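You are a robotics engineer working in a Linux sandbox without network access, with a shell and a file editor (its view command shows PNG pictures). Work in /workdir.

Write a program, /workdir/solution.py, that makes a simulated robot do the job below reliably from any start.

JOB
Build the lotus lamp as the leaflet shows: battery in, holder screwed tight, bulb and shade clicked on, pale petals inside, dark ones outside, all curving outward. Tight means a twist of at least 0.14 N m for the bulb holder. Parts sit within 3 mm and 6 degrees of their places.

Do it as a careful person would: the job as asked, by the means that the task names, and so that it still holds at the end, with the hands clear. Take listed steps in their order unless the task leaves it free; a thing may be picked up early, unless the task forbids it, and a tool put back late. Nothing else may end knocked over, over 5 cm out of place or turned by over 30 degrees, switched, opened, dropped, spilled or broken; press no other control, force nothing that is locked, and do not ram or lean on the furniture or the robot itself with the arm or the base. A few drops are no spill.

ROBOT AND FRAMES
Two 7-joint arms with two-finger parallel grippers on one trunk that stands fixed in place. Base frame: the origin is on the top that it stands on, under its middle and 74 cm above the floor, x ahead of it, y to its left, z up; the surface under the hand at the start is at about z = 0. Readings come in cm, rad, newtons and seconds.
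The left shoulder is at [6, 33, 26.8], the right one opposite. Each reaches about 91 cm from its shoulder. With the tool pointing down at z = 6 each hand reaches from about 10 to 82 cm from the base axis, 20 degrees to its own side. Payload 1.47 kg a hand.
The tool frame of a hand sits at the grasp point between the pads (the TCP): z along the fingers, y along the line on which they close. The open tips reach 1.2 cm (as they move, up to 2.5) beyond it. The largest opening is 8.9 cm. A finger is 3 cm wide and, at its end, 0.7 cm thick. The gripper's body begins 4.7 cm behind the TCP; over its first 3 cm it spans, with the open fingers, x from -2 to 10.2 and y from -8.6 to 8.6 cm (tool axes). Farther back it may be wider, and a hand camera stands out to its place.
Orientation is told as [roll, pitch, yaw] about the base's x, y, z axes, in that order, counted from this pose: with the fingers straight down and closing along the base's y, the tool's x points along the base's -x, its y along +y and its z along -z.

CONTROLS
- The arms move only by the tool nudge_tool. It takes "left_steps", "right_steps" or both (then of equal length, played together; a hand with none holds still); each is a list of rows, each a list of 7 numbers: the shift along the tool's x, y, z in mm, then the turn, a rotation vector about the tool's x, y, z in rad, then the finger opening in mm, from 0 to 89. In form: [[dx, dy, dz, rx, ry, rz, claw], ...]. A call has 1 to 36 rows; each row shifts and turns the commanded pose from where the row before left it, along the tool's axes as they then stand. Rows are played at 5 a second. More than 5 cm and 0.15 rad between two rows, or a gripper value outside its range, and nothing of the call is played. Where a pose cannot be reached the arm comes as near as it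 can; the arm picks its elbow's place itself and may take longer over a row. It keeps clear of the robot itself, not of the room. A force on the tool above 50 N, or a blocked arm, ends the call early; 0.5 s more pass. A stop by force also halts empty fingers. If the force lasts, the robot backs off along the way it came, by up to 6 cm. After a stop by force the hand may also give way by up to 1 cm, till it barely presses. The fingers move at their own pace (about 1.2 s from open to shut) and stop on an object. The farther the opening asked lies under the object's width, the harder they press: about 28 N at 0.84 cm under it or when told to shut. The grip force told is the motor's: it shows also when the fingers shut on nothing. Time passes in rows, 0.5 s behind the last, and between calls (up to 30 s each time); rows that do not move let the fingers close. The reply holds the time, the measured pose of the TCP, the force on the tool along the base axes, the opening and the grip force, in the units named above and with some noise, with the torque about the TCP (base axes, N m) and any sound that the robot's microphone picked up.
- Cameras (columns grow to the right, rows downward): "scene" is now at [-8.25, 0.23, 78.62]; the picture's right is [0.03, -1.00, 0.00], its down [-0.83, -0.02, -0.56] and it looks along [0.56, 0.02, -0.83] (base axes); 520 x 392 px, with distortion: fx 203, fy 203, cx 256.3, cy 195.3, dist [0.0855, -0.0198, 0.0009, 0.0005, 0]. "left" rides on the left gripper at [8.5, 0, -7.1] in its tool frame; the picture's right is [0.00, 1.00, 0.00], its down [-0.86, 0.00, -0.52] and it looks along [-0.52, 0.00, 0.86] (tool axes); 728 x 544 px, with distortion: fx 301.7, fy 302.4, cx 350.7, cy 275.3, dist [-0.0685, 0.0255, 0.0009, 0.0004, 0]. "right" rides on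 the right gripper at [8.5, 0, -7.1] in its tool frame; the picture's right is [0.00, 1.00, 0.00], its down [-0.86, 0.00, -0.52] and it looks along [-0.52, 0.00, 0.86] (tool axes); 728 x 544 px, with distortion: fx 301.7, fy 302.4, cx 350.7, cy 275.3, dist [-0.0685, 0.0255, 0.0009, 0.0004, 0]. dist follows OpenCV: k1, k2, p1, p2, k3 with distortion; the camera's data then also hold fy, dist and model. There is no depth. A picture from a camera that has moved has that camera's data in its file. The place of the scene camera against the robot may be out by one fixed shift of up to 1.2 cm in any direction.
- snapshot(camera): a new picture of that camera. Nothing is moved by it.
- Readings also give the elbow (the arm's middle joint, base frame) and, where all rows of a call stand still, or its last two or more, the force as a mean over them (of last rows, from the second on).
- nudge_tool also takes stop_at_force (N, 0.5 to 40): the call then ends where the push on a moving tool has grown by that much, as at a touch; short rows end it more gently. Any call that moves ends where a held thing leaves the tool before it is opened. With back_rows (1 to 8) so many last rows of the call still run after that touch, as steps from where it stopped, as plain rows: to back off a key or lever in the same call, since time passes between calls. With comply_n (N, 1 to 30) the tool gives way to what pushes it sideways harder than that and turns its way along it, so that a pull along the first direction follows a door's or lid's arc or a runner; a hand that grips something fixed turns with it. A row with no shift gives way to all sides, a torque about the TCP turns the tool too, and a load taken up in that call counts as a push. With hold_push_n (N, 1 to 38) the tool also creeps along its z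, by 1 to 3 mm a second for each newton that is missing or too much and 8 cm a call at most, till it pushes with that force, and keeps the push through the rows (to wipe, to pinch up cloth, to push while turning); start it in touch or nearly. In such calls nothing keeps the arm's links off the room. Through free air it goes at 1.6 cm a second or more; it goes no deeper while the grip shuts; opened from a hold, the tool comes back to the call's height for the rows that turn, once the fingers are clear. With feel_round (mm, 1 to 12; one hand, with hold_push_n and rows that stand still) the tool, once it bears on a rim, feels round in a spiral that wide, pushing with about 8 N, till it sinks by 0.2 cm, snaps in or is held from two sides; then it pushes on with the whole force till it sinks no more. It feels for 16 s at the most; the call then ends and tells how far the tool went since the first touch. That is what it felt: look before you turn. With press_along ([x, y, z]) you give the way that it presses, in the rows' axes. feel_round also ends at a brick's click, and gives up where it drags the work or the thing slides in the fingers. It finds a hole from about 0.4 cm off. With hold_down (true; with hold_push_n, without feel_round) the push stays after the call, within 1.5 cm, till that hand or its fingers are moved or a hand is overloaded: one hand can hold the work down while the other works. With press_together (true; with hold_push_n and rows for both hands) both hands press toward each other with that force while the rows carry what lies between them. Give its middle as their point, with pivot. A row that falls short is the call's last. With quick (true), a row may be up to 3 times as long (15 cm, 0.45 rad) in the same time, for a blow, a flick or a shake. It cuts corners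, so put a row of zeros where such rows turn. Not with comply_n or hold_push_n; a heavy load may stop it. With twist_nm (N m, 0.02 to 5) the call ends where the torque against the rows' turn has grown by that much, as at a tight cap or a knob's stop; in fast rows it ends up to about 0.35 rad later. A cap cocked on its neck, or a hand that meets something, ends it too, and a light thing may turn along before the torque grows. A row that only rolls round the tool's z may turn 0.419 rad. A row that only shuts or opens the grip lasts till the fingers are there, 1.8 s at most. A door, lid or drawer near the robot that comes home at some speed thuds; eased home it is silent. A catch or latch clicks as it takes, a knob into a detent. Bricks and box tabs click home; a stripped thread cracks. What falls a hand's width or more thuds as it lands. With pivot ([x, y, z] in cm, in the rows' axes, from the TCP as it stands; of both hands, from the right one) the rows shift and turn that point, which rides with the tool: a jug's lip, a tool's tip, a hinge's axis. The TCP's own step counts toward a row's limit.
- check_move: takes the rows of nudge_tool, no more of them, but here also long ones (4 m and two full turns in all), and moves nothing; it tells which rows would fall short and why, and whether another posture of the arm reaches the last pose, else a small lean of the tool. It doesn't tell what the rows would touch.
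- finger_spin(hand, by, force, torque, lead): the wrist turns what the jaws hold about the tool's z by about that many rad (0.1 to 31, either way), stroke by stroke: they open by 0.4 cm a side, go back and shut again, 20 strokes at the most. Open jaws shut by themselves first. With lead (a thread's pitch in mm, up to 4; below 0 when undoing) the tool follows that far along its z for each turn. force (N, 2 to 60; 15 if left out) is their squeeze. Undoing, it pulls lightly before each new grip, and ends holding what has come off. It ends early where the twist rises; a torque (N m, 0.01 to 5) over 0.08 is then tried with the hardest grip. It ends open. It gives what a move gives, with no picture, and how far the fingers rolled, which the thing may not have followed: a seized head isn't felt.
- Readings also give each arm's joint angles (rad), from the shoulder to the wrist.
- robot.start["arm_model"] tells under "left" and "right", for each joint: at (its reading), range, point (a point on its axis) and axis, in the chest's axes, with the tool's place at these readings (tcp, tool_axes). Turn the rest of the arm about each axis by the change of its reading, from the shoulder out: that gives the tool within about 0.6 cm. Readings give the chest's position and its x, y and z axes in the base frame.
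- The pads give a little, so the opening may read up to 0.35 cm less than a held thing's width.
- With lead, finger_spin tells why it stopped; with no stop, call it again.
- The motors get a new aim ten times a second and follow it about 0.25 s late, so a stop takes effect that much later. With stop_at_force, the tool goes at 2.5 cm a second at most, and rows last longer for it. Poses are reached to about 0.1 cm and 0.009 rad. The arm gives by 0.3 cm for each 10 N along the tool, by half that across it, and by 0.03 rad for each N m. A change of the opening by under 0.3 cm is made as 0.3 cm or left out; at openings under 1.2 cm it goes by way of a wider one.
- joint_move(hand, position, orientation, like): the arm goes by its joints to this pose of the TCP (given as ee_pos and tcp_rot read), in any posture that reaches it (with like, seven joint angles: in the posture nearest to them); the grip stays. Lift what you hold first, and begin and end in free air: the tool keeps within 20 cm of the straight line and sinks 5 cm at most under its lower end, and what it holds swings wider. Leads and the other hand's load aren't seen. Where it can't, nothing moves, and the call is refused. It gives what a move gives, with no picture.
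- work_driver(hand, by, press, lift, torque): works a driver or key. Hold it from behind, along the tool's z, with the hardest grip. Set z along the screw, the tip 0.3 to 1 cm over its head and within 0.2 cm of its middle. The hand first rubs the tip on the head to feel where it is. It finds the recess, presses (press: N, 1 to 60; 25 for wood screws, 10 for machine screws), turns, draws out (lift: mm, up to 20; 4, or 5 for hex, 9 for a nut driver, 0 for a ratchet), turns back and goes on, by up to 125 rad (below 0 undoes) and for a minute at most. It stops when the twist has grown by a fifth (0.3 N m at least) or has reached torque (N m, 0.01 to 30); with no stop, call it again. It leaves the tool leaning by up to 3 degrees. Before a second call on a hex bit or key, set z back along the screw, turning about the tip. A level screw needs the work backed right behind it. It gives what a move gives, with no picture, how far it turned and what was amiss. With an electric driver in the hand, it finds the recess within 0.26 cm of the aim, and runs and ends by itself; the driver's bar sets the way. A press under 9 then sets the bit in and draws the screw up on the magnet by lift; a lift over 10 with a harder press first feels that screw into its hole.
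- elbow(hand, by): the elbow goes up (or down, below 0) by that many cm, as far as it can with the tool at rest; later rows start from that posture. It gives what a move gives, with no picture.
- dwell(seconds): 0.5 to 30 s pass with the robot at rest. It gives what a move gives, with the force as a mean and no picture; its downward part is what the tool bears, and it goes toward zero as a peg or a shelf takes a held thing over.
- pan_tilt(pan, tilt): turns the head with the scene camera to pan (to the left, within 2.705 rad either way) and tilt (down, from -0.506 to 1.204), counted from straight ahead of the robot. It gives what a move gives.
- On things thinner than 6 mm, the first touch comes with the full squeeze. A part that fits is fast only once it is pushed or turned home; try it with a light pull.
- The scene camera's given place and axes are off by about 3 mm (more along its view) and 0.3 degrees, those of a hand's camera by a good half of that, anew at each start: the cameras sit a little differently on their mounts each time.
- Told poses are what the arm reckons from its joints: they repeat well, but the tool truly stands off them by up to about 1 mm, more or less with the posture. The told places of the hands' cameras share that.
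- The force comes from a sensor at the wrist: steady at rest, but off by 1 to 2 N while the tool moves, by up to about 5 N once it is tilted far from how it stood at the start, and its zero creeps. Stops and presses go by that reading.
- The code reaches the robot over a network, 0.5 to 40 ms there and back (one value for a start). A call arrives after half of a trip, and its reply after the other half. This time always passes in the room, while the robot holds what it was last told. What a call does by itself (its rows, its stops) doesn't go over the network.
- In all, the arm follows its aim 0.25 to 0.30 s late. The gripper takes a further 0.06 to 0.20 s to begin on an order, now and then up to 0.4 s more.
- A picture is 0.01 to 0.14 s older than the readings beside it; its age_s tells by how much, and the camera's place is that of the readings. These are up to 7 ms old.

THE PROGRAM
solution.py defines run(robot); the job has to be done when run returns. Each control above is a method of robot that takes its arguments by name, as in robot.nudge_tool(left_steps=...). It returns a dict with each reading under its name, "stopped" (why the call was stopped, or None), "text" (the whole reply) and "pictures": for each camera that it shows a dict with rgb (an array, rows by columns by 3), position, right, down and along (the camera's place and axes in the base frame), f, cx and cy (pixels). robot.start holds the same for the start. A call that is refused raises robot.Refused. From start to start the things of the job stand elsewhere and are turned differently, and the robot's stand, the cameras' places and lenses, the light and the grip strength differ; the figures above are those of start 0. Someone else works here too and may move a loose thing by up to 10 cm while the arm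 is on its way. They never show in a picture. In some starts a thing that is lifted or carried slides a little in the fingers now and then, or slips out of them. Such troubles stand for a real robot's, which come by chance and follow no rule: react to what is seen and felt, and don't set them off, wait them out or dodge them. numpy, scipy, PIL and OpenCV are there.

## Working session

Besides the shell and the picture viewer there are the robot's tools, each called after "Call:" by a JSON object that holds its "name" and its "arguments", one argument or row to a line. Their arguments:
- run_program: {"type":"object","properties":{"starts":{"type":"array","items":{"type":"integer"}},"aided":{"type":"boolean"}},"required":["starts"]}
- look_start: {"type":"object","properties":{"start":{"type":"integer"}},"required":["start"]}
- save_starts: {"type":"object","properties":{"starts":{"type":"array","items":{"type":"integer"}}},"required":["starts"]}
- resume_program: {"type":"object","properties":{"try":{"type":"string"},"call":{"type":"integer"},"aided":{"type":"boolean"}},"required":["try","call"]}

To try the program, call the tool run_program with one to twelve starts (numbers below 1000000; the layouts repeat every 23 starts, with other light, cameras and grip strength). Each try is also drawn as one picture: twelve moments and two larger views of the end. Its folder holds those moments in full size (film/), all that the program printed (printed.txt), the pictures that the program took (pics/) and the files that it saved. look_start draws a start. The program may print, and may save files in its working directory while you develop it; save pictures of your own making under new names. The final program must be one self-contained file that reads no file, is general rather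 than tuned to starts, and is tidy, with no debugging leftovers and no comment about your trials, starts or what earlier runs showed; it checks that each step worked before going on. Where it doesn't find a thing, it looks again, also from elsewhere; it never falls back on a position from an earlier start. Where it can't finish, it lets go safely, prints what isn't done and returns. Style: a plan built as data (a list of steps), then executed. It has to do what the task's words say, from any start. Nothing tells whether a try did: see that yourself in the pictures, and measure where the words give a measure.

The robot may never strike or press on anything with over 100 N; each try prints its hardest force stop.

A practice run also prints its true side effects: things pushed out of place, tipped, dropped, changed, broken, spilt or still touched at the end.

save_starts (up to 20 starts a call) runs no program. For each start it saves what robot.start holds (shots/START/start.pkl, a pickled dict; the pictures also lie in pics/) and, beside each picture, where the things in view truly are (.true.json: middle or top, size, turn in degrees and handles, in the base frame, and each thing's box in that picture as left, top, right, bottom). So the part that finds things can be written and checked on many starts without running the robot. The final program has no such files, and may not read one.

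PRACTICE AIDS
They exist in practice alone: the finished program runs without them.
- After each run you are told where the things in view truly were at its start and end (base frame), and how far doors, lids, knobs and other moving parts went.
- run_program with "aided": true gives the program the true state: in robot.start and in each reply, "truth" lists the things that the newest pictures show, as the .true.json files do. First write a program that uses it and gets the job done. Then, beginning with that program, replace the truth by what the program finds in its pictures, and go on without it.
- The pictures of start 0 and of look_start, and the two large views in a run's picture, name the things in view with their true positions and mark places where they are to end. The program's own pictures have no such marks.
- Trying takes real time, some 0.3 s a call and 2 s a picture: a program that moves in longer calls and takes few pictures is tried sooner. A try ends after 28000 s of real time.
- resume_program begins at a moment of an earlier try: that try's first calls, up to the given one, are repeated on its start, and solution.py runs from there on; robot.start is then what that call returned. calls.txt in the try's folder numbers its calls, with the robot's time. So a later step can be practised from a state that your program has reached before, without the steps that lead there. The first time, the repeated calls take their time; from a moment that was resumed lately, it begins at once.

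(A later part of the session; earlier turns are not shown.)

```bash
cd /workdir; cat > mont.py <<'E'
import pickle,sys,cv2,numpy as np
def load(s): return pickle.load(open(f'shots/{s}/start.pkl','rb'))
for grp in ([12,13,14,15],[16,17,18,19],[20,21,22]):
    rows=[]
    for s in grp:
        d=load(s)
        rows.append(np.hstack([d['pictures'][c]['rgb'][:360] for c in ('right','left')]))
    cv2.imwrite(f'v/m{grp[0]}.png',np.vstack(rows)[:,:,::-1])
d=load(0)
cv2.imwrite('v/scene0.png',cv2.resize(d['pictures']['scene']['rgb'],None,fx=2.5,fy=2.5,interpolation=cv2.INTER_CUBIC)[:,:,::-1])
E
python3 mont.py
cat > tr.py <<'E'
import json,glob
for s in range(23):
    th={}
    for f in glob.glob(f'shots/{s}/pics/*.true.json'):
        for t in json.load(open(f))['things']:
            th[(t['name'],tuple(t['centre']))]=t
    print(s,len(th),set(k[0] for k in th))
    print('   ',[(t['centre'],t['tilt']) for t in th.values() if 'petal' not in t['name']])
    for n in ('pale','dark'):
        print('   ',n,[t['tilt'] for t in th.values() if n in t['name']],[t['centre'][2] for t in th.values() if n in t['name']])
E
python3 tr.py
```

```text
0 16 {'battery pack', 'dark lamp petal', 'pale lamp petal'}
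    [([35.7, -37.6, 2.6], 0)]
    pale [104, 93, 108, 106, 106, 106, 94, 106] [1.2, 2.3, 1.3, 1.4, 1.4, 1.4, 2.2, 1.4]
    dark [60, 57, 65, 73, 2, 75, 68] [2.8, 3.1, 3.2, 2.6, 7.1, 1.0, 1.8]
1 16 {'battery pack', 'dark lamp petal', 'pale lamp petal'}
    [([48.2, -42.4, 1.5], 90)]
    pale [106, 106, 106, 106, 109, 106, 106, 107] [1.4, 1.4, 1.4, 1.4, 1.0, 1.4, 1.4, 1.4]
    dark [75, 2, 75, 68, 69, 67, 52] [1.0, 7.1, 1.1, 1.7, 1.6, 2.3, 3.4]
2 16 {'battery pack', 'dark lamp petal', 'pale lamp petal'}
    [([63.0, -26.2, 2.6], 0)]
    pale [100, 107, 113, 73, 101, 102, 106, 106] [1.1, 1.3, 1.1, 3.1, 1.9, 1.9, 1.4, 1.4]
    dark [42, 75, 58, 69, 73, 69, 2] [4.5, 1.0, 2.3, 1.6, 2.9, 1.6, 7.1]
3 16 {'battery pack', 'dark lamp petal', 'pale lamp petal'}
    [([40.9, -12.5, 2.6], 0)]
    pale [76, 112, 104, 106, 104, 95, 111, 92] [3.1, 1.1, 1.2, 1.4, 1.2, 2.9, 1.2, 2.6]
    dark [114, 69, 66, 59, 69, 69, 66] [1.6, 1.6, 2.4, 3.0, 1.6, 1.6, 2.3]
4 16 {'battery pack', 'dark lamp petal', 'pale lamp petal'}
    [([37.4, -34.1, 2.6], 0)]
    pale [101, 107, 106, 108, 102, 106, 106, 96] [1.9, 1.5, 1.4, 1.4, 1.0, 1.4, 1.4, 2.3]
    dark [58, 58, 68, 69, 76, 2, 69] [3.0, 3.5, 1.1, 1.6, 1.1, 7.1, 1.6]
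5 16 {'battery pack', 'dark lamp petal', 'pale lamp petal'}
    [([58.8, -41.7, 2.6], 0)]
    pale [106, 94, 106, 106, 106, 103, 103, 106] [1.4, 2.3, 1.4, 1.4, 1.4, 1.1, 1.1, 1.4]
    dark [75, 56, 74, 69, 2, 81, 76] [1.0, 3.0, 1.4, 1.6, 7.1, 2.6, 1.1]
6 16 {'battery pack', 'dark lamp petal', 'pale lamp petal'}
    [([53.7, -14.3, 2.6], 0)]
    pale [106, 95, 94, 92, 106, 94, 109, 103] [1.4, 2.1, 2.3, 2.3, 1.4, 2.2, 1.0, 1.1]
    dark [78, 64, 69, 69, 75, 66, 51] [2.5, 2.2, 1.6, 1.1, 3.1, 2.5, 2.7]
7 16 {'battery pack', 'dark lamp petal', 'pale lamp petal'}
    [([57.1, -27.5, 2.6], 0)]
    pale [107, 102, 106, 95, 112, 109, 96, 106] [1.4, 1.9, 1.4, 2.1, 1.3, 1.0, 2.2, 1.4]
    dark [59, 2, 74, 2, 56, 62, 2] [3.3, 7.1, 1.2, 7.1, 3.4, 2.5, 7.1]
8 16 {'battery pack', 'dark lamp petal', 'pale lamp petal'}
    [([48.0, -21.4, 2.6], 0)]
    pale [95, 107, 106, 111, 108, 106, 106, 97] [2.2, 0.7, 1.4, 1.2, 1.3, 1.4, 1.4, 1.8]
    dark [67, 55, 75, 54, 56, 69, 75] [2.3, 3.2, 1.0, 3.2, 3.0, 1.6, 1.0]
9 16 {'battery pack', 'dark lamp petal', 'pale lamp petal'}
    [([38.2, -31.7, 2.6], 0)]
    pale [106, 112, 100, 103, 101, 106, 95, 106] [1.4, 1.1, 2.0, 1.1, 1.9, 1.4, 2.2, 1.4]
    dark [67, 45, 75, 69, 73, 67, 66] [2.2, 4.2, 1.0, 1.6, 1.5, 1.3, 3.1]
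10 16 {'battery pack', 'dark lamp petal', 'pale lamp petal'}
    [([55.9, -22.4, 2.6], 0)]
    pale [107, 91, 95, 110, 107, 111, 106, 106] [1.4, 2.4, 2.0, 1.3, 0.7, 1.1, 1.4, 1.4]
    dark [75, 62, 55, 66, 55, 69, 69] [1.0, 1.5, 3.2, 3.1, 3.1, 1.6, 1.6]
11 16 {'battery pack', 'dark lamp petal', 'pale lamp petal'}
    [([60.1, -3.5, 2.6], 0)]
    pale [77, 106, 88, 94, 110, 106, 93, 97] [1.5, 1.4, 1.8, 2.1, 1.3, 1.4, 2.2, 2.2]
    dark [66, 69, 46, 75, 69, 69, 59] [2.4, 1.6, 4.4, 1.0, 1.6, 1.6, 2.1]
12 16 {'battery pack', 'dark lamp petal', 'pale lamp petal'}
    [([40.7, -32.9, 2.6], 0)]
    pale [77, 95, 111, 106, 107, 112, 89, 107] [1.5, 2.1, 1.2, 1.4, 1.4, 1.2, 1.6, 0.9]
    dark [63, 67, 75, 77, 2, 78, 66] [1.5, 2.3, 1.0, 2.7, 7.1, 2.5, 2.6]
13 16 {'battery pack', 'dark lamp petal', 'pale lamp petal'}
    [([58.1, 4.4, 2.6], 0)]
    pale [106, 93, 111, 78, 106, 74, 106, 112] [1.4, 2.3, 1.2, 1.4, 1.4, 2.3, 1.4, 1.1]
    dark [51, 2, 67, 64, 62, 66, 2] [3.6, 7.1, 3.2, 3.1, 1.5, 2.4, 7.1]
14 16 {'battery pack', 'dark lamp petal', 'pale lamp petal'}
    [([55.5, -16.7, 2.6], 0)]
    pale [106, 102, 106, 103, 90, 105, 106, 105] [1.4, 1.9, 1.4, 1.8, 1.7, 1.4, 1.4, 1.3]
    dark [2, 60, 77, 59, 67, 2, 69] [7.1, 2.0, 1.2, 2.8, 2.2, 7.1, 1.6]
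15 16 {'battery pack', 'dark lamp petal', 'pale lamp petal'}
    [([60.3, 9.9, 2.6], 0)]
    pale [103, 99, 96, 111, 110, 94, 97, 102] [1.1, 2.1, 2.1, 1.2, 1.2, 2.8, 2.1, 1.7]
    dark [74, 72, 108, 66, 2, 75, 73] [1.1, 1.3, 2.1, 2.4, 7.1, 1.3, 1.2]
16 16 {'battery pack', 'dark lamp petal', 'pale lamp petal'}
    [([61.9, -20.4, 2.6], 0)]
    pale [106, 106, 103, 101, 112, 104, 106, 94] [1.4, 1.4, 1.1, 1.7, 1.1, 1.2, 1.4, 2.3]
    dark [75, 71, 64, 69, 56, 67, 69] [1.0, 3.2, 1.4, 1.6, 3.1, 1.2, 1.6]
17 16 {'battery pack', 'dark lamp petal', 'pale lamp petal'}
    [([42.0, -11.0, 2.6], 0)]
    pale [101, 106, 106, 106, 106, 100, 106, 76] [0.9, 1.4, 1.4, 1.4, 1.4, 1.1, 1.4, 2.2]
    dark [66, 69, 66, 75, 77, 59, 66] [2.5, 1.6, 2.1, 1.0, 1.2, 2.2, 2.4]
18 16 {'battery pack', 'dark lamp petal', 'pale lamp petal'}
    [([57.6, 4.5, 2.6], 0)]
    pale [107, 96, 94, 106, 107, 107, 100, 98] [1.5, 2.2, 2.2, 1.4, 1.5, 1.4, 2.0, 2.0]
    dark [69, 72, 63, 62, 69, 69, 66] [1.6, 1.8, 3.1, 2.5, 1.6, 1.6, 2.4]
19 16 {'battery pack', 'dark lamp petal', 'pale lamp petal'}
    [([34.1, -47.2, 1.5], 90)]
    pale [95, 93, 107, 94, 91, 96, 102, 102] [2.1, 2.2, 1.5, 2.2, 2.4, 2.2, 1.9, 1.0]
    dark [69, 66, 62, 64, 53, 68, 72] [1.6, 2.5, 1.5, 2.1, 3.4, 2.3, 1.2]
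20 16 {'battery pack', 'dark lamp petal', 'pale lamp petal'}
    [([33.3, -26.5, 2.6], 0)]
    pale [114, 106, 104, 69, 106, 106, 106, 102] [1.0, 1.4, 1.2, 2.6, 1.4, 1.4, 1.4, 1.7]
    dark [85, 63, 75, 70, 70, 69, 67] [1.3, 2.6, 2.6, 1.0, 1.8, 1.6, 2.3]
21 16 {'battery pack', 'dark lamp petal', 'pale lamp petal'}
    [([45.1, -11.4, 2.6], 0)]
    pale [111, 113, 106, 106, 106, 99, 106, 106] [1.2, 1.0, 1.4, 1.4, 1.4, 2.1, 1.4, 1.4]
    dark [66, 69, 70, 75, 66, 79, 63] [2.3, 1.6, 1.6, 1.0, 2.3, 1.4, 3.1]
22 16 {'battery pack', 'dark lamp petal', 'pale lamp petal'}
    [([58.4, -4.6, 2.6], 0)]
    pale [106, 95, 106, 106, 106, 106, 101, 90] [1.4, 2.1, 1.4, 1.4, 1.4, 1.4, 1.9, 1.6]
    dark [82, 70, 69, 79, 75, 69, 65] [1.0, 2.5, 1.7, 2.2, 2.1, 0.7, 1.5]
```

View /workdir/v/m12.png

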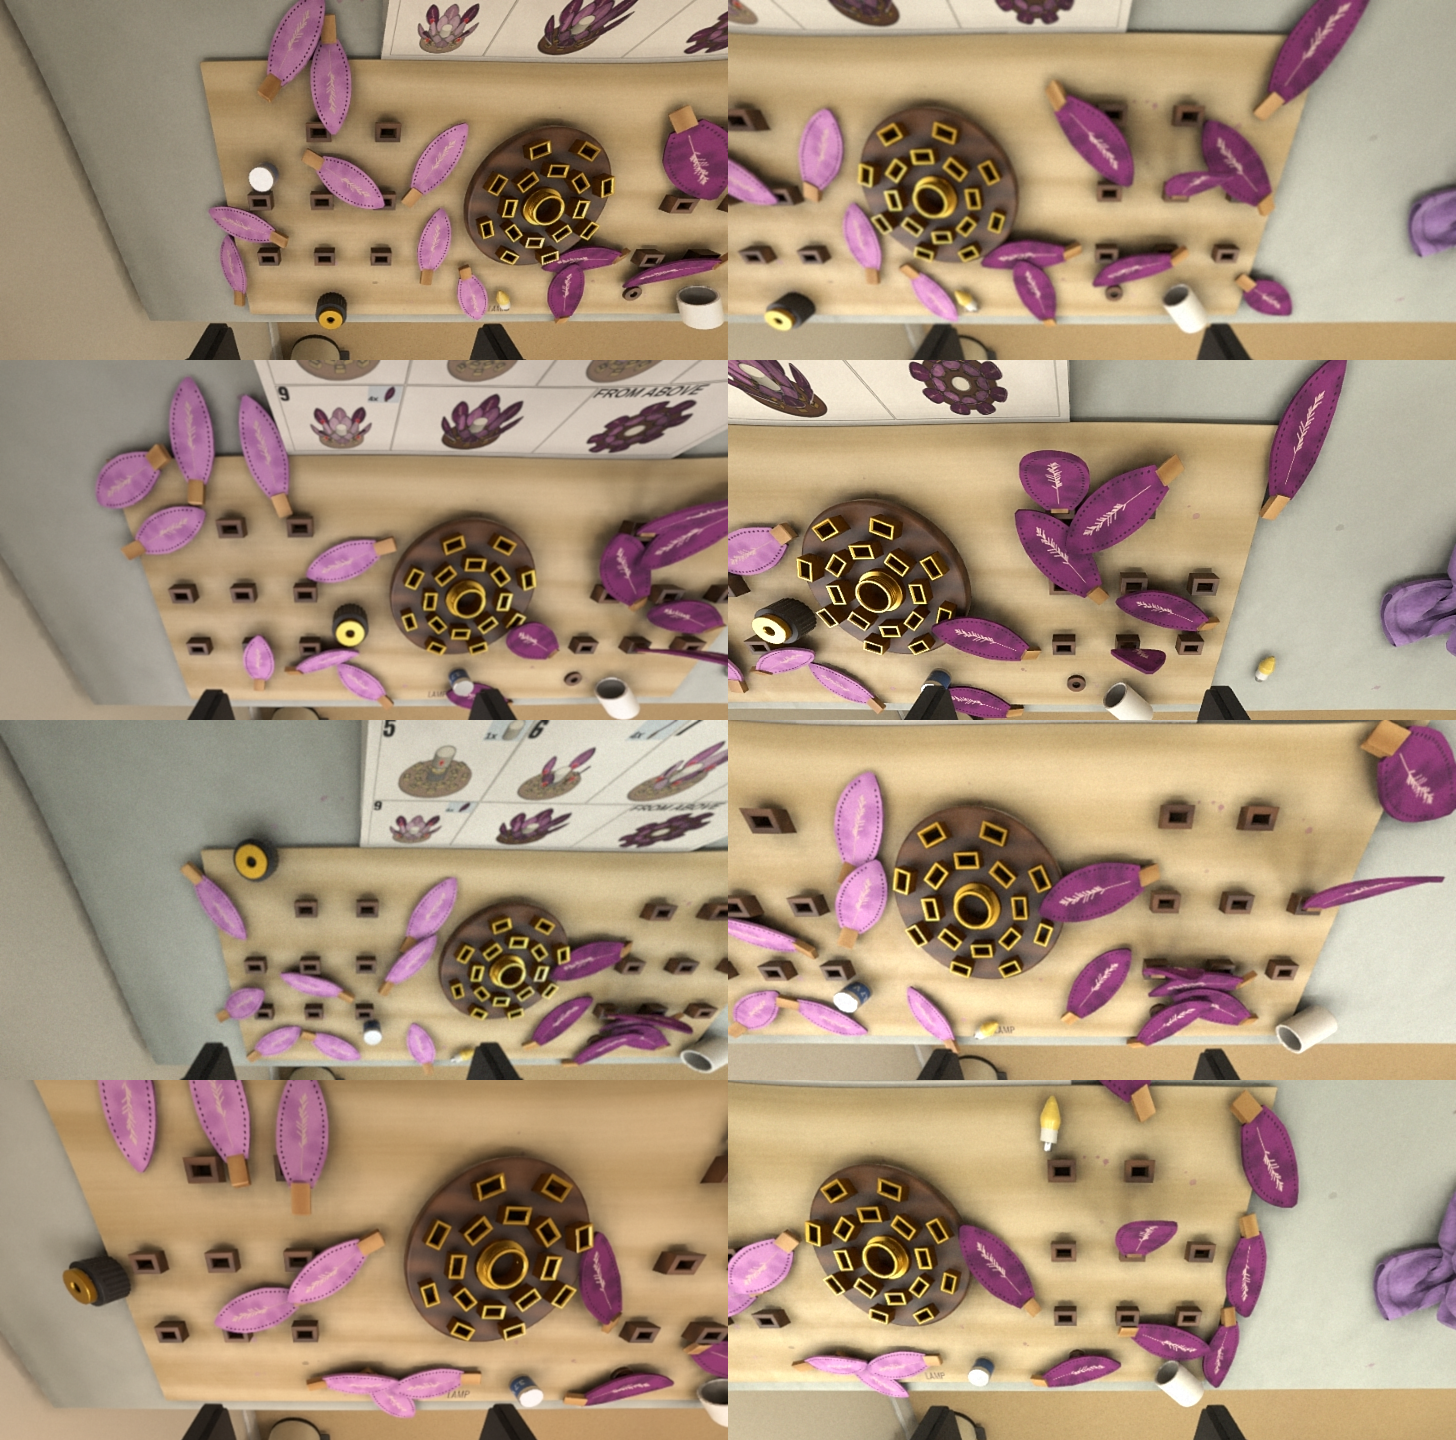

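View /workdir/v/m16.png

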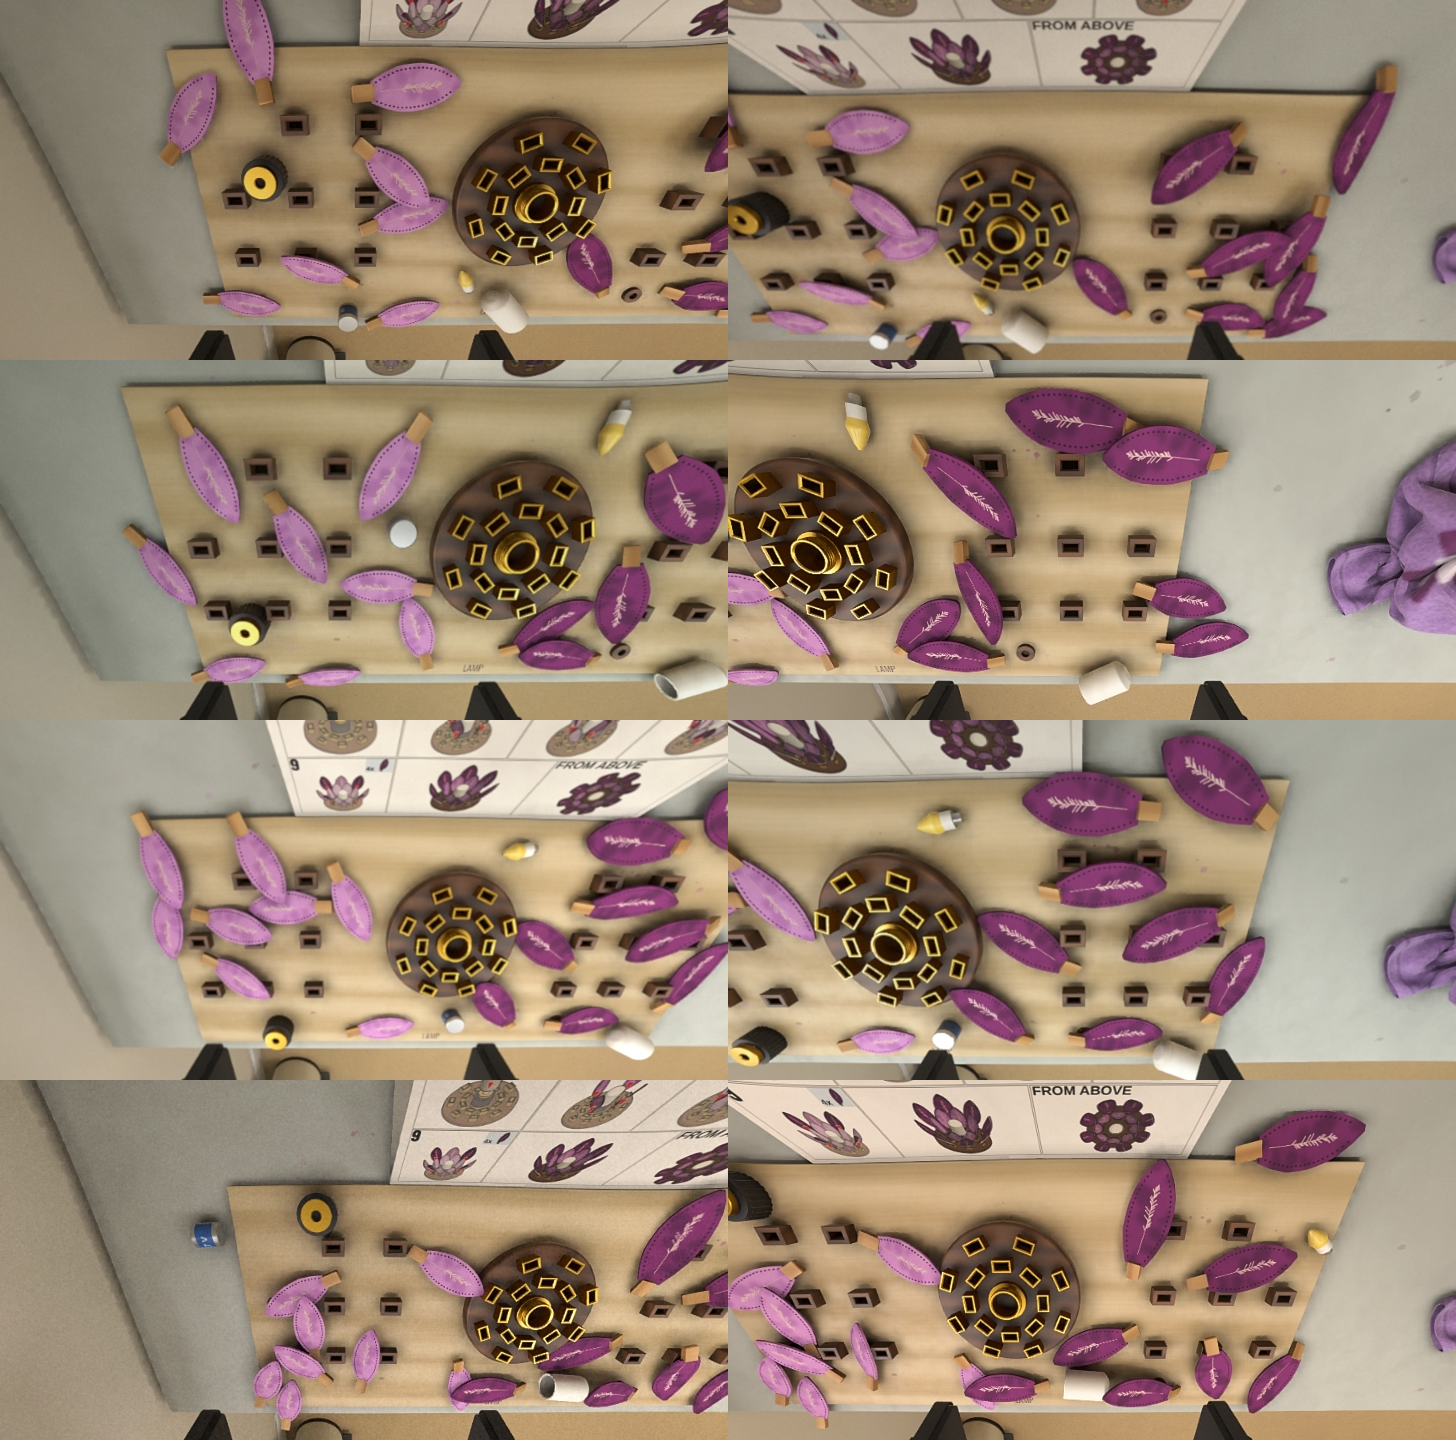

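View /workdir/v/m20.png

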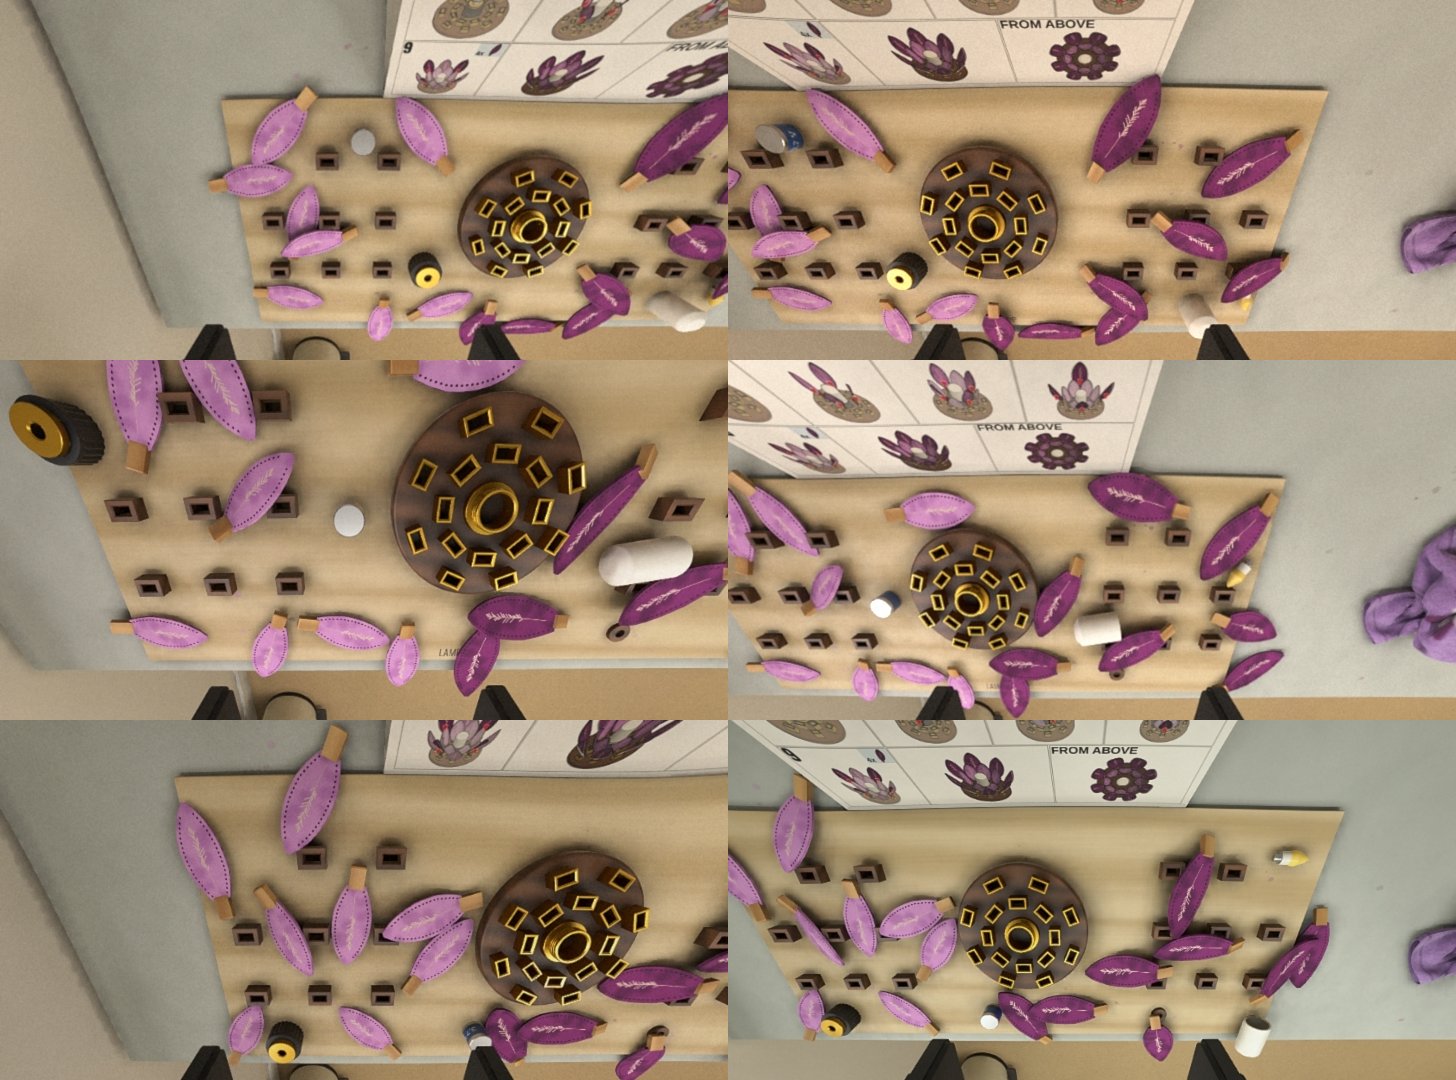

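View /workdir/v/scene0.png

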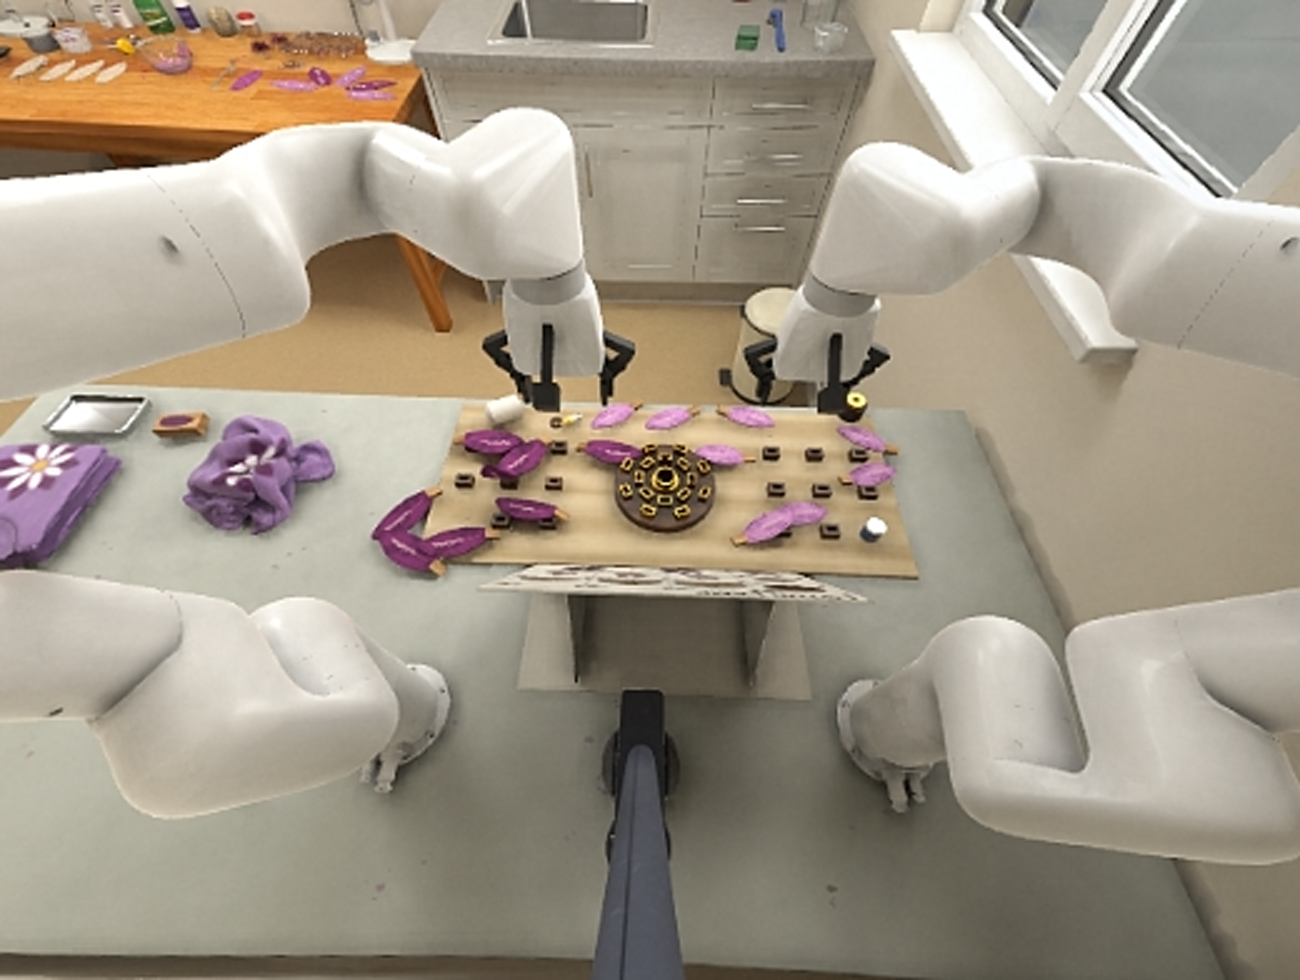

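```bash
mkdir -p /workdir/dev; cd /workdir; cat > dev/lib0.py <<'E'
import numpy as np, time, pickle, cv2
from scipy.spatial.transform import Rotation as Rot
np.set_printoptions(precision=3, suppress=True, linewidth=150)
R0 = np.diag([-1.0, 1.0, -1.0])
def rpy(r, p, y): return Rot.from_euler('xyz', [r, p, y]).as_matrix() @ R0
def to_rpy(R): return Rot.from_matrix(R @ R0).as_euler('xyz')
def rv(v): return Rot.from_rotvec(v).as_matrix()
def logr(R): return Rot.from_matrix(R).as_rotvec()
class X:
    def __init__(s, robot):
        s.r = robot; s.last = robot.start; s.grip = {h: s.last[h + '_gripper_width'] * 10 for h in ('left', 'right')}
        s.grip = {h: min(89, g) for h, g in s.grip.items()}; s.shots = []
    def pose(s, h): return np.array(s.last[h + '_ee_pos']), rpy(*s.last[h + '_tcp_rot'])
    def rows(s, h, pts, g=None, step=4.5, rot=0.14):
        p, R = s.pose(h); out = []
        if g is not None: s.grip[h] = g
        for q, Q in pts:
            q = np.array(q, float); w = logr(R.T @ Q)
            n = max(1, int(np.ceil(max(np.linalg.norm(q - p) / step, np.linalg.norm(w) / rot))))
            d = (q - p) / n
            for i in range(n):
                out.append([*(R.T @ d * 10), *(w / n), s.grip[h]]); R = R @ rv(w / n)
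            p = q
        return [[float(v) for v in r] for r in out]
    def play(s, h, rows, **k):
        for i in range(0, len(rows), 36):
            t = time.time()
            s.last = s.r.nudge_tool(**{h + '_steps': rows[i:i + 36]}, **k)
            if s.last['stopped']: print('STOP', s.last['stopped']); break
        return s.last
    def go(s, h, *pts, g=None, step=4.5, rot=0.14, **k):
        s.play(h, s.rows(h, pts, g, step, rot), **k)
        p, R = s.pose(h)
        print(h, 'at', p, 'err', p - pts[-1][0], logr(R.T @ pts[-1][1]), 'F', s.last[h + '_wrist_force'], 'w', s.last[h + '_gripper_width'], 't', s.last['clock'])
    def close(s, h, g, n=1):
        s.grip[h] = g; s.play(h, [[0, 0, 0, 0, 0, 0, g]] * n)
        print(h, 'width', s.last[h + '_gripper_width'], s.last[h + '_gripper_force'], s.last[h + '_wrist_force'])
    def snap(s, c, name=None):
        r = s.r.snapshot(camera=c); pic = r['pictures'][c]
        pic['state'] = {k: v for k, v in r.items() if k not in ('pictures', 'text')}
        pickle.dump(pic, open(f'{name or len(s.shots)}.pkl', 'wb')); s.shots.append(pic)
        return pic
CAM_P = np.array([8.5, 0, -7.1])
CAM_R = np.array([[0, 1, 0], [-0.8567, 0, -0.5156], [-0.5156, 0, 0.8567]]).T
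def look(target, dist, pitch=0.0, yaw=0.0, roll=0.0):
    R = rpy(roll, pitch, yaw)
    c = np.array(target) - dist * (R @ CAM_R[:, 2])
    return c - R @ CAM_P, R
E
cat > dev/e1.py <<'E'
def run(robot):
    x = X(robot)
    t=time.time()
    x.go('right', ([42,-35,32], rpy(0,0,0)))
    print(x.last['text'], list(x.last['pictures']), time.time()-t)
    for i,(tg,d,p) in enumerate([([21,0,11],28,1.3),([21,11,11],20,1.3),([21,-11,11],20,1.3)]):
        x.go('left', look(tg,d,p)); t=time.time(); x.snap('left',f'leaf{i}'); print('snap',time.time()-t)
    x.go('left', ([40,0,30],rpy(0,0.5,0)))
    x.go('left', look([47,0,3],18,0.54)); x.snap('left','base0')
    x.go('left', look([47,0,3],20,0.0)); x.snap('left','base1')
    print(x.last['text'])
    print(robot.check_move(left_steps=[[0,0,-100,0,0,2.0,80],[0,0,0,0,0,-4.0,80]]))
    import os; print(os.getcwd(), os.listdir('.'), os.cpu_count())
E
cat > mk.sh <<'E'
#!/bin/bash
cd /workdir; cat "$@" > solution.py; python3 -m py_compile solution.py
E
chmod +x mk.sh; ./mk.sh dev/lib0.py dev/e1.py
```

```text
(no output)
```

Call:
{"name": "run_program", "arguments": {
  "starts": [0]
}}

```text
start 0: the program ran to its end; ended at 12 s after 13 calls; force stops 0; side effects: none; picture: runs/004_start0/film.png
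truly, at the start (base frame, cm): battery pack middle [35.7, -37.6, 2.6], turned -76.0 degrees; pale lamp petal middle [56.4, -41.6, 1.2], turned 150.0 degrees; pale lamp petal middle [35.7, -19.8, 2.3], turned 24.0 degrees; pale lamp petal middle [48.1, -40.0, 1.3], turned 19.0 degrees; pale lamp petal middle [61.4, 6.6, 1.4], turned -147.0 degrees; pale lamp petal middle [60.9, -4.6, 1.4], turned -157.0 degrees; pale lamp petal middle [61.7, -19.1, 1.4], turned -15.0 degrees; pale lamp petal middle [51.2, -14.3, 2.2], turned -178.0 degrees; pale lamp petal middle [39.1, -25.9, 1.4], turned 10.0 degrees; dark lamp petal middle [51.2, 7.5, 2.8], turned 165.0 degrees; dark lamp petal middle [49.1, 22.7, 3.1], turned 54.0 degrees; dark lamp petal middle [52.4, 30.2, 3.2], turned 177.0 degrees; dark lamp petal middle [38.1, 20.0, 2.6], turned -15.0 degrees; dark lamp petal middle [41.9, 25.0, 7.1], turned 90.0 degrees; dark lamp petal middle [37.6, 41.6, 1.0], turned 47.0 degrees; dark lamp petal middle [32.1, 31.2, 1.8], turned 13.0 degrees
truly, at the end (base frame, cm): battery pack middle [35.7, -37.6, 2.6], turned -76.0 degrees; pale lamp petal middle [56.4, -41.6, 1.2], turned 150.0 degrees; pale lamp petal middle [35.7, -19.8, 2.3], turned 24.0 degrees; pale lamp petal middle [48.1, -40.0, 1.3], turned 19.0 degrees; pale lamp petal middle [61.4, 6.6, 1.4], turned -147.0 degrees; pale lamp petal middle [60.9, -4.6, 1.4], turned -157.0 degrees; pale lamp petal middle [61.7, -19.1, 1.4], turned -15.0 degrees; pale lamp petal middle [51.2, -14.3, 2.2], turned -178.0 degrees; pale lamp petal middle [39.1, -25.9, 1.4], turned 10.0 degrees; dark lamp petal middle [51.2, 7.5, 2.8], turned 165.0 degrees; dark lamp petal middle [49.1, 22.7, 3.1], turned 54.0 degrees; dark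 lamp petal middle [52.4, 30.2, 3.2], turned 177.0 degrees; dark lamp petal middle [38.1, 20.0, 2.6], turned -15.0 degrees; dark lamp petal middle [41.9, 25.0, 7.1], turned 90.0 degrees; dark lamp petal middle [37.6, 41.6, 1.0], turned 47.0 degrees; dark lamp petal middle [32.1, 31.2, 1.8], turned 13.0 degrees
0.3, -0.1]
right_wrist_torque: [-0.05, -0.04, 0.0]
right_gripper_width: 8.89
right_gripper_force: 0.1
right_joint angles: [1.194, -0.77, -0.869, 2.135, -0.56, 1.566, -2.649]
right_elbow: [3.09, -51.19, 50.21]
right joints allow a turn about the tool's z of: [6.283, -1.047]
chest position: [0.01, 0.0, 26.79]
chest axes: [[1.0, -0.0001, 0.0], [0.0001, 1.0, 0.0], [0.0, 0.0, 1.0]]
head pan, tilt: [0.03, 0.981] [] 2.2040607929229736
left at [35.67 -0.03 21.34] err [-0.014 -0.03   0.102] [ 0.004  0.005 -0.004] F [-0.5, -0.1, -0.3] w 8.89 t 4.2
snap 1.9175310134887695
left at [30.09 11.01 15.4 ] err [-0.094  0.01  -0.03 ] [-0.006 -0.005  0.007] F [-0.4, -0.1, -0.5] w 8.89 t 5.7
snap 1.8487088680267334
left at [ 30.04 -11.    15.53] err [-0.144  0.     0.1  ] [ 0.004 -0.002 -0.002] F [-0.4, 0.2, -0.5] w 8.89 t 7.4
snap 1.3900539875030518
left at [39.94  0.07 29.92] err [-0.06  0.07 -0.08] [-0.005  0.003  0.002] F [-0.5, -0.4, -0.1] w 8.89 t 9.2
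left at [50.69 -0.04 10.66] err [ 0.082 -0.04   0.122] [ 0.002  0.003 -0.003] F [0.2, -0.1, 0.1] w 8.89 t 10.8
left at [45.18  0.07 13.  ] err [-0.008  0.07  -0.034] [-0.002  0.     0.004] F [0.0, 0.1, 0.2] w 8.89 t 12.2
clock: 12.2
left_ee_pos: [45.18, 0.07, 13.0]
left_tcp_rot: [-0.002, 0.0, 0.004]
left_wrist_force: [0.0, 0.1, 0.2]
left_wrist_torque: [-0.02, 0.0, 0.01]
left_gripper_width: 8.89
left_gripper_force: 0.1
left_joint angles: [1.023, 0.267, -0.344, 2.018, 0.119, 0.874, -2.524]
left_elbow: [14.0, 23.21, 53.8]
right_ee_pos: [41.97, -34.97, 31.93]
right_tcp_rot: [0.0, 0.0, 0.0]
right_wrist_force: [-0.2, 0.1, 0.0]
right_wrist_torque: [-0.02, -0.02, 0.0]
right_gripper_width: 8.89
right_gripper_force: 0.0
right_joint angles: [1.194, -0.768, -0.869, 2.135, -0.559, 1.566, -2.649]
right_elbow: [3.09, -51.1, 50.21]
left joints allow a turn about the tool's z of: [0.524, -6.109]
chest position: [0.01, 0.0, 26.79]
chest axes: [[1.0, 0.0, 0.0], [0.0, 1.0, 0.0], [0.0, 0.0, 1.0]]
head pan, tilt: [0.03, 0.981]
{'stopped': None, 'text': 'left hand would fall short: row 1, 2 (row 1: joint 7 at its end (1 is at the shoulder); short by 2.8 cm and 0.576 rad; another posture of the arm reaches the last pose)', 'left hand would fall short': 'row 1, 2 (row 1: joint 7 at its end (1 is at the shoulder); short by 2.8 cm and 0.576 rad; another posture of the arm reaches the last pose)', 'pictures': {}}
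/workdir/runs/004_start0 ['.link', 'solution.py', 'leaf2.pkl', 'base1.pkl', 'leaf1.pkl', 'printed.txt', 'leaf0.pkl', 'pics', 'base0.pkl'] 2
```

```bash
cd /workdir; ls runs/004_start0 runs/004_start0/pics; cat runs/004_start0/calls.txt | cut -c1-200; cat > dev/mont.py <<'E'
import sys,pickle,cv2,numpy as np
# usage: mont.py out cols scale files... (pkl or png); optional crop via env CROP=x0,y0,x1,y1
import os
out,cols,sc=sys.argv[1],int(sys.argv[2]),float(sys.argv[3])
ims=[]
for f in sys.argv[4:]:
    im=pickle.load(open(f,'rb'))['rgb'][:,:,::-1] if f.endswith('pkl') else cv2.imread(f)
    if os.environ.get('CROP'):
        a=list(map(int,os.environ['CROP'].split(',')));im=im[a[1]:a[3],a[0]:a[2]]
    im=cv2.resize(im,None,fx=sc,fy=sc,interpolation=cv2.INTER_CUBIC if sc>1 else cv2.INTER_AREA)
    if os.environ.get('LAB'): cv2.putText(im,os.path.basename(f)[:-4],(4,16),0,0.5,(0,255,255),1,cv2.LINE_AA)
    ims.append(im)
h=max(i.shape[0] for i in ims);w=max(i.shape[1] for i in ims)
ims=[cv2.copyMakeBorder(i,0,h-i.shape[0],0,w-i.shape[1],0) for i in ims]
while len(ims)%cols: ims.append(np.zeros_like(ims[0]))
cv2.imwrite(out,np.vstack([np.hstack(ims[i:i+cols]) for i in range(0,len(ims),cols)]))
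E
python3 dev/mont.py v/a.png 2 1 runs/004_start0/{leaf1,leaf2,base0,base1}.pkl
```

```text
runs/004_start0:
base0.pkl
base1.pkl
calls.txt
film
film.png
leaf0.pkl
leaf1.pkl
leaf2.pkl
pics
printed.txt
solution.py

runs/004_start0/pics:
000_left.json
000_left.png
000_right.json
000_right.png
000_scene.json
000_scene.png
003_left.json
003_left.png
006_left.json
006_left.png
008_left.json
008_left.png
012_left.json
012_left.png
014_left.json
014_left.png
1 1.6 s nudge_tool
2 4.2 s nudge_tool
3 4.2 s snapshot
4 5.7 s nudge_tool
5 5.8 s snapshot
6 7.4 s nudge_tool
7 7.4 s snapshot
8 9.2 s nudge_tool
9 10.8 s nudge_tool
10 10.8 s snapshot
11 12.2 s nudge_tool
12 12.2 s snapshot
13 12.3 s check_move
```

View /workdir/v/a.png

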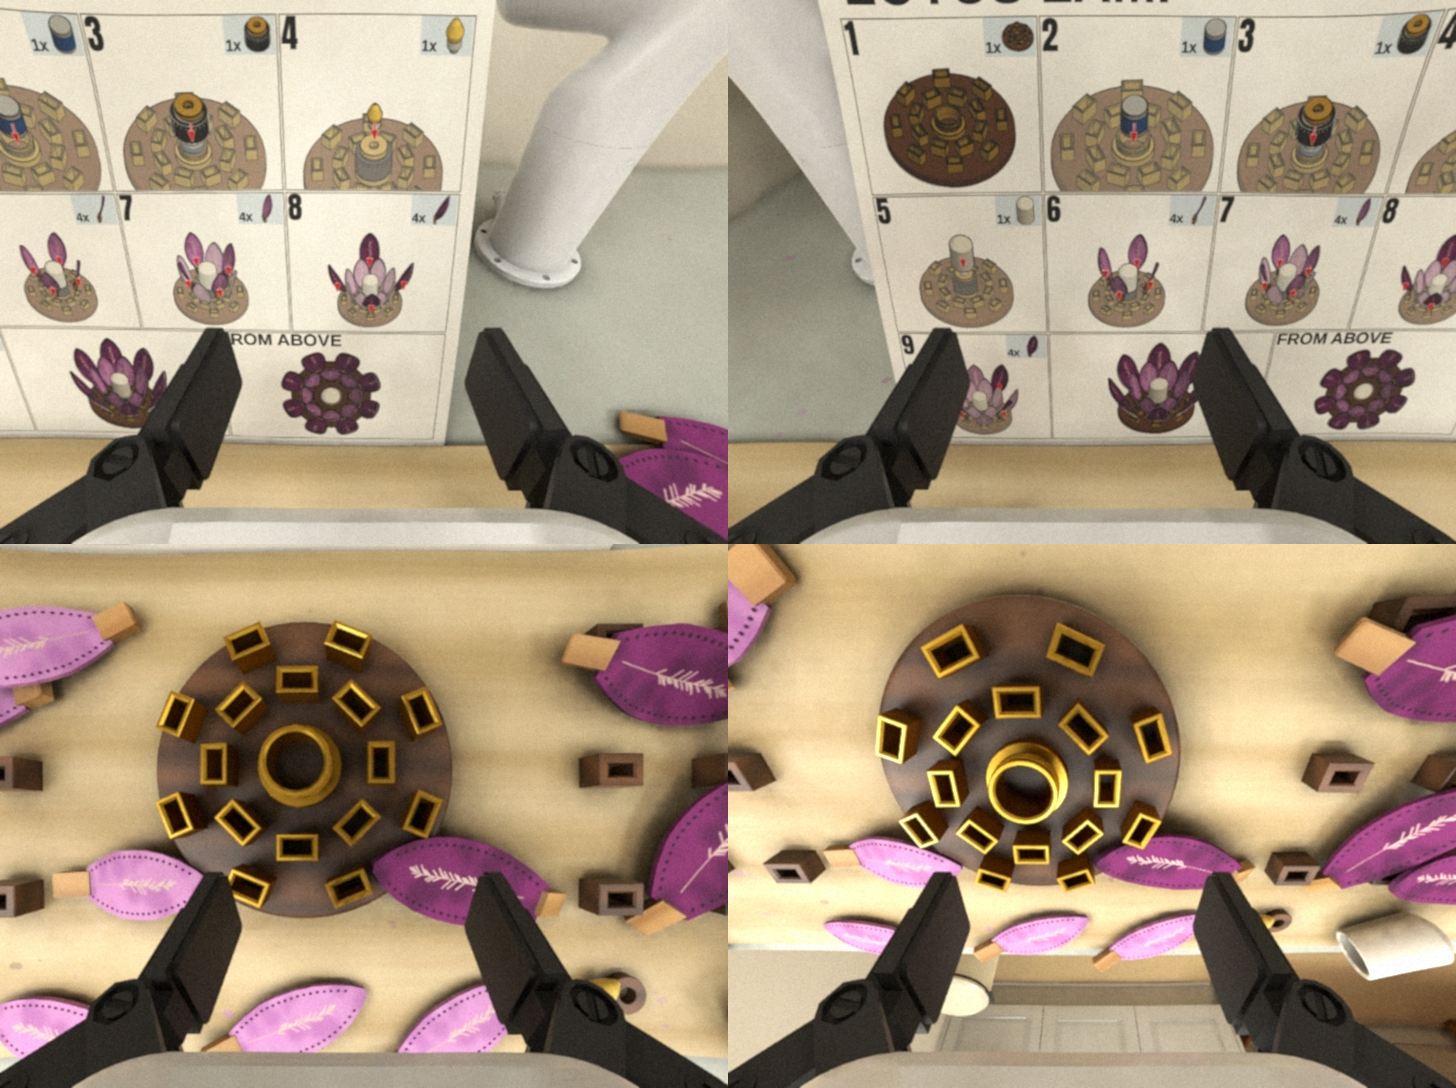

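```bash
cd /workdir; cat > dev/e2.py <<'E'
def run(robot):
    x = X(robot)
    x.go('right', ([42,-35,32], rpy(0,0,0)))
    for i,(tg,d,p) in enumerate([([18,-6,17],14,1.3),([18,8,17],14,1.3),([21.5,-8,11],14,1.3),([21.5,8,11],14,1.3)]):
        x.go('left', look(tg,d,p)); x.snap('left',f'leaf{i}')
    x.go('left', ([40,0,30],rpy(0,0.5,0)))
    # base from several sides
    for i,(d,p,yw) in enumerate([(15,0.54,0),(17,-0.3,1.57),(20,-0.6,1.57),(17,-0.3,3.14),(20,-0.65,3.14)]):
        x.go('left', look([47,0,4],d,p,yw)); x.snap('left',f'base{i}')
    x.go('left', ([50,25,32],rpy(0,0,3.14)))
    # standing petal
    for i,(d,p,yw) in enumerate([(20,-0.65,3.14),(20,-0.65,2.3),(20,-0.65,1.57)]):
        x.go('left', look([42,25,8],d,p,yw)); x.snap('left',f'stand{i}')
    x.go('left', ([50,25,32],rpy(0,0,0)))
    for i,(d,p,yw) in enumerate([(14,0.54,0),(14,0.0,0)]):
        x.go('left', look([59.5,12,2],d,p,yw)); x.snap('left',f'bulb{i}')
    for i,(d,p,yw) in enumerate([(16,0.54,0),(16,0.0,0)]):
        x.go('left', look([62,25,3],d,p,yw)); x.snap('left',f'shade{i}')
    x.go('left', ([50,25,32],rpy(0,0,0)))
    for i,(d,p,yw) in enumerate([(14,0.54,0),(15,-0.4,0)]):
        x.go('right', look([35.7,-37.6,3],d,p,yw)); x.snap('right',f'bat{i}')
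    x.go('right', ([50,-35,25], rpy(0,0,0)))
    for i,(d,p,yw) in enumerate([(16,0.54,0),(16,-0.4,0)]):
        x.go('right', look([62,-35,3],d,p,yw)); x.snap('right',f'hold{i}')
    x.go('right', ([55,-25,25], rpy(0,0,0)))
    for i,(d,p,yw) in enumerate([(14,0.54,0),(15,-0.3,0),(19,-0.65,0)]):
        x.go('right', look([61.7,-19.1,1.5],d,p,yw)); x.snap('right',f'pale{i}')
E
./mk.sh dev/lib0.py dev/e2.py
```

```text
(no output)
```

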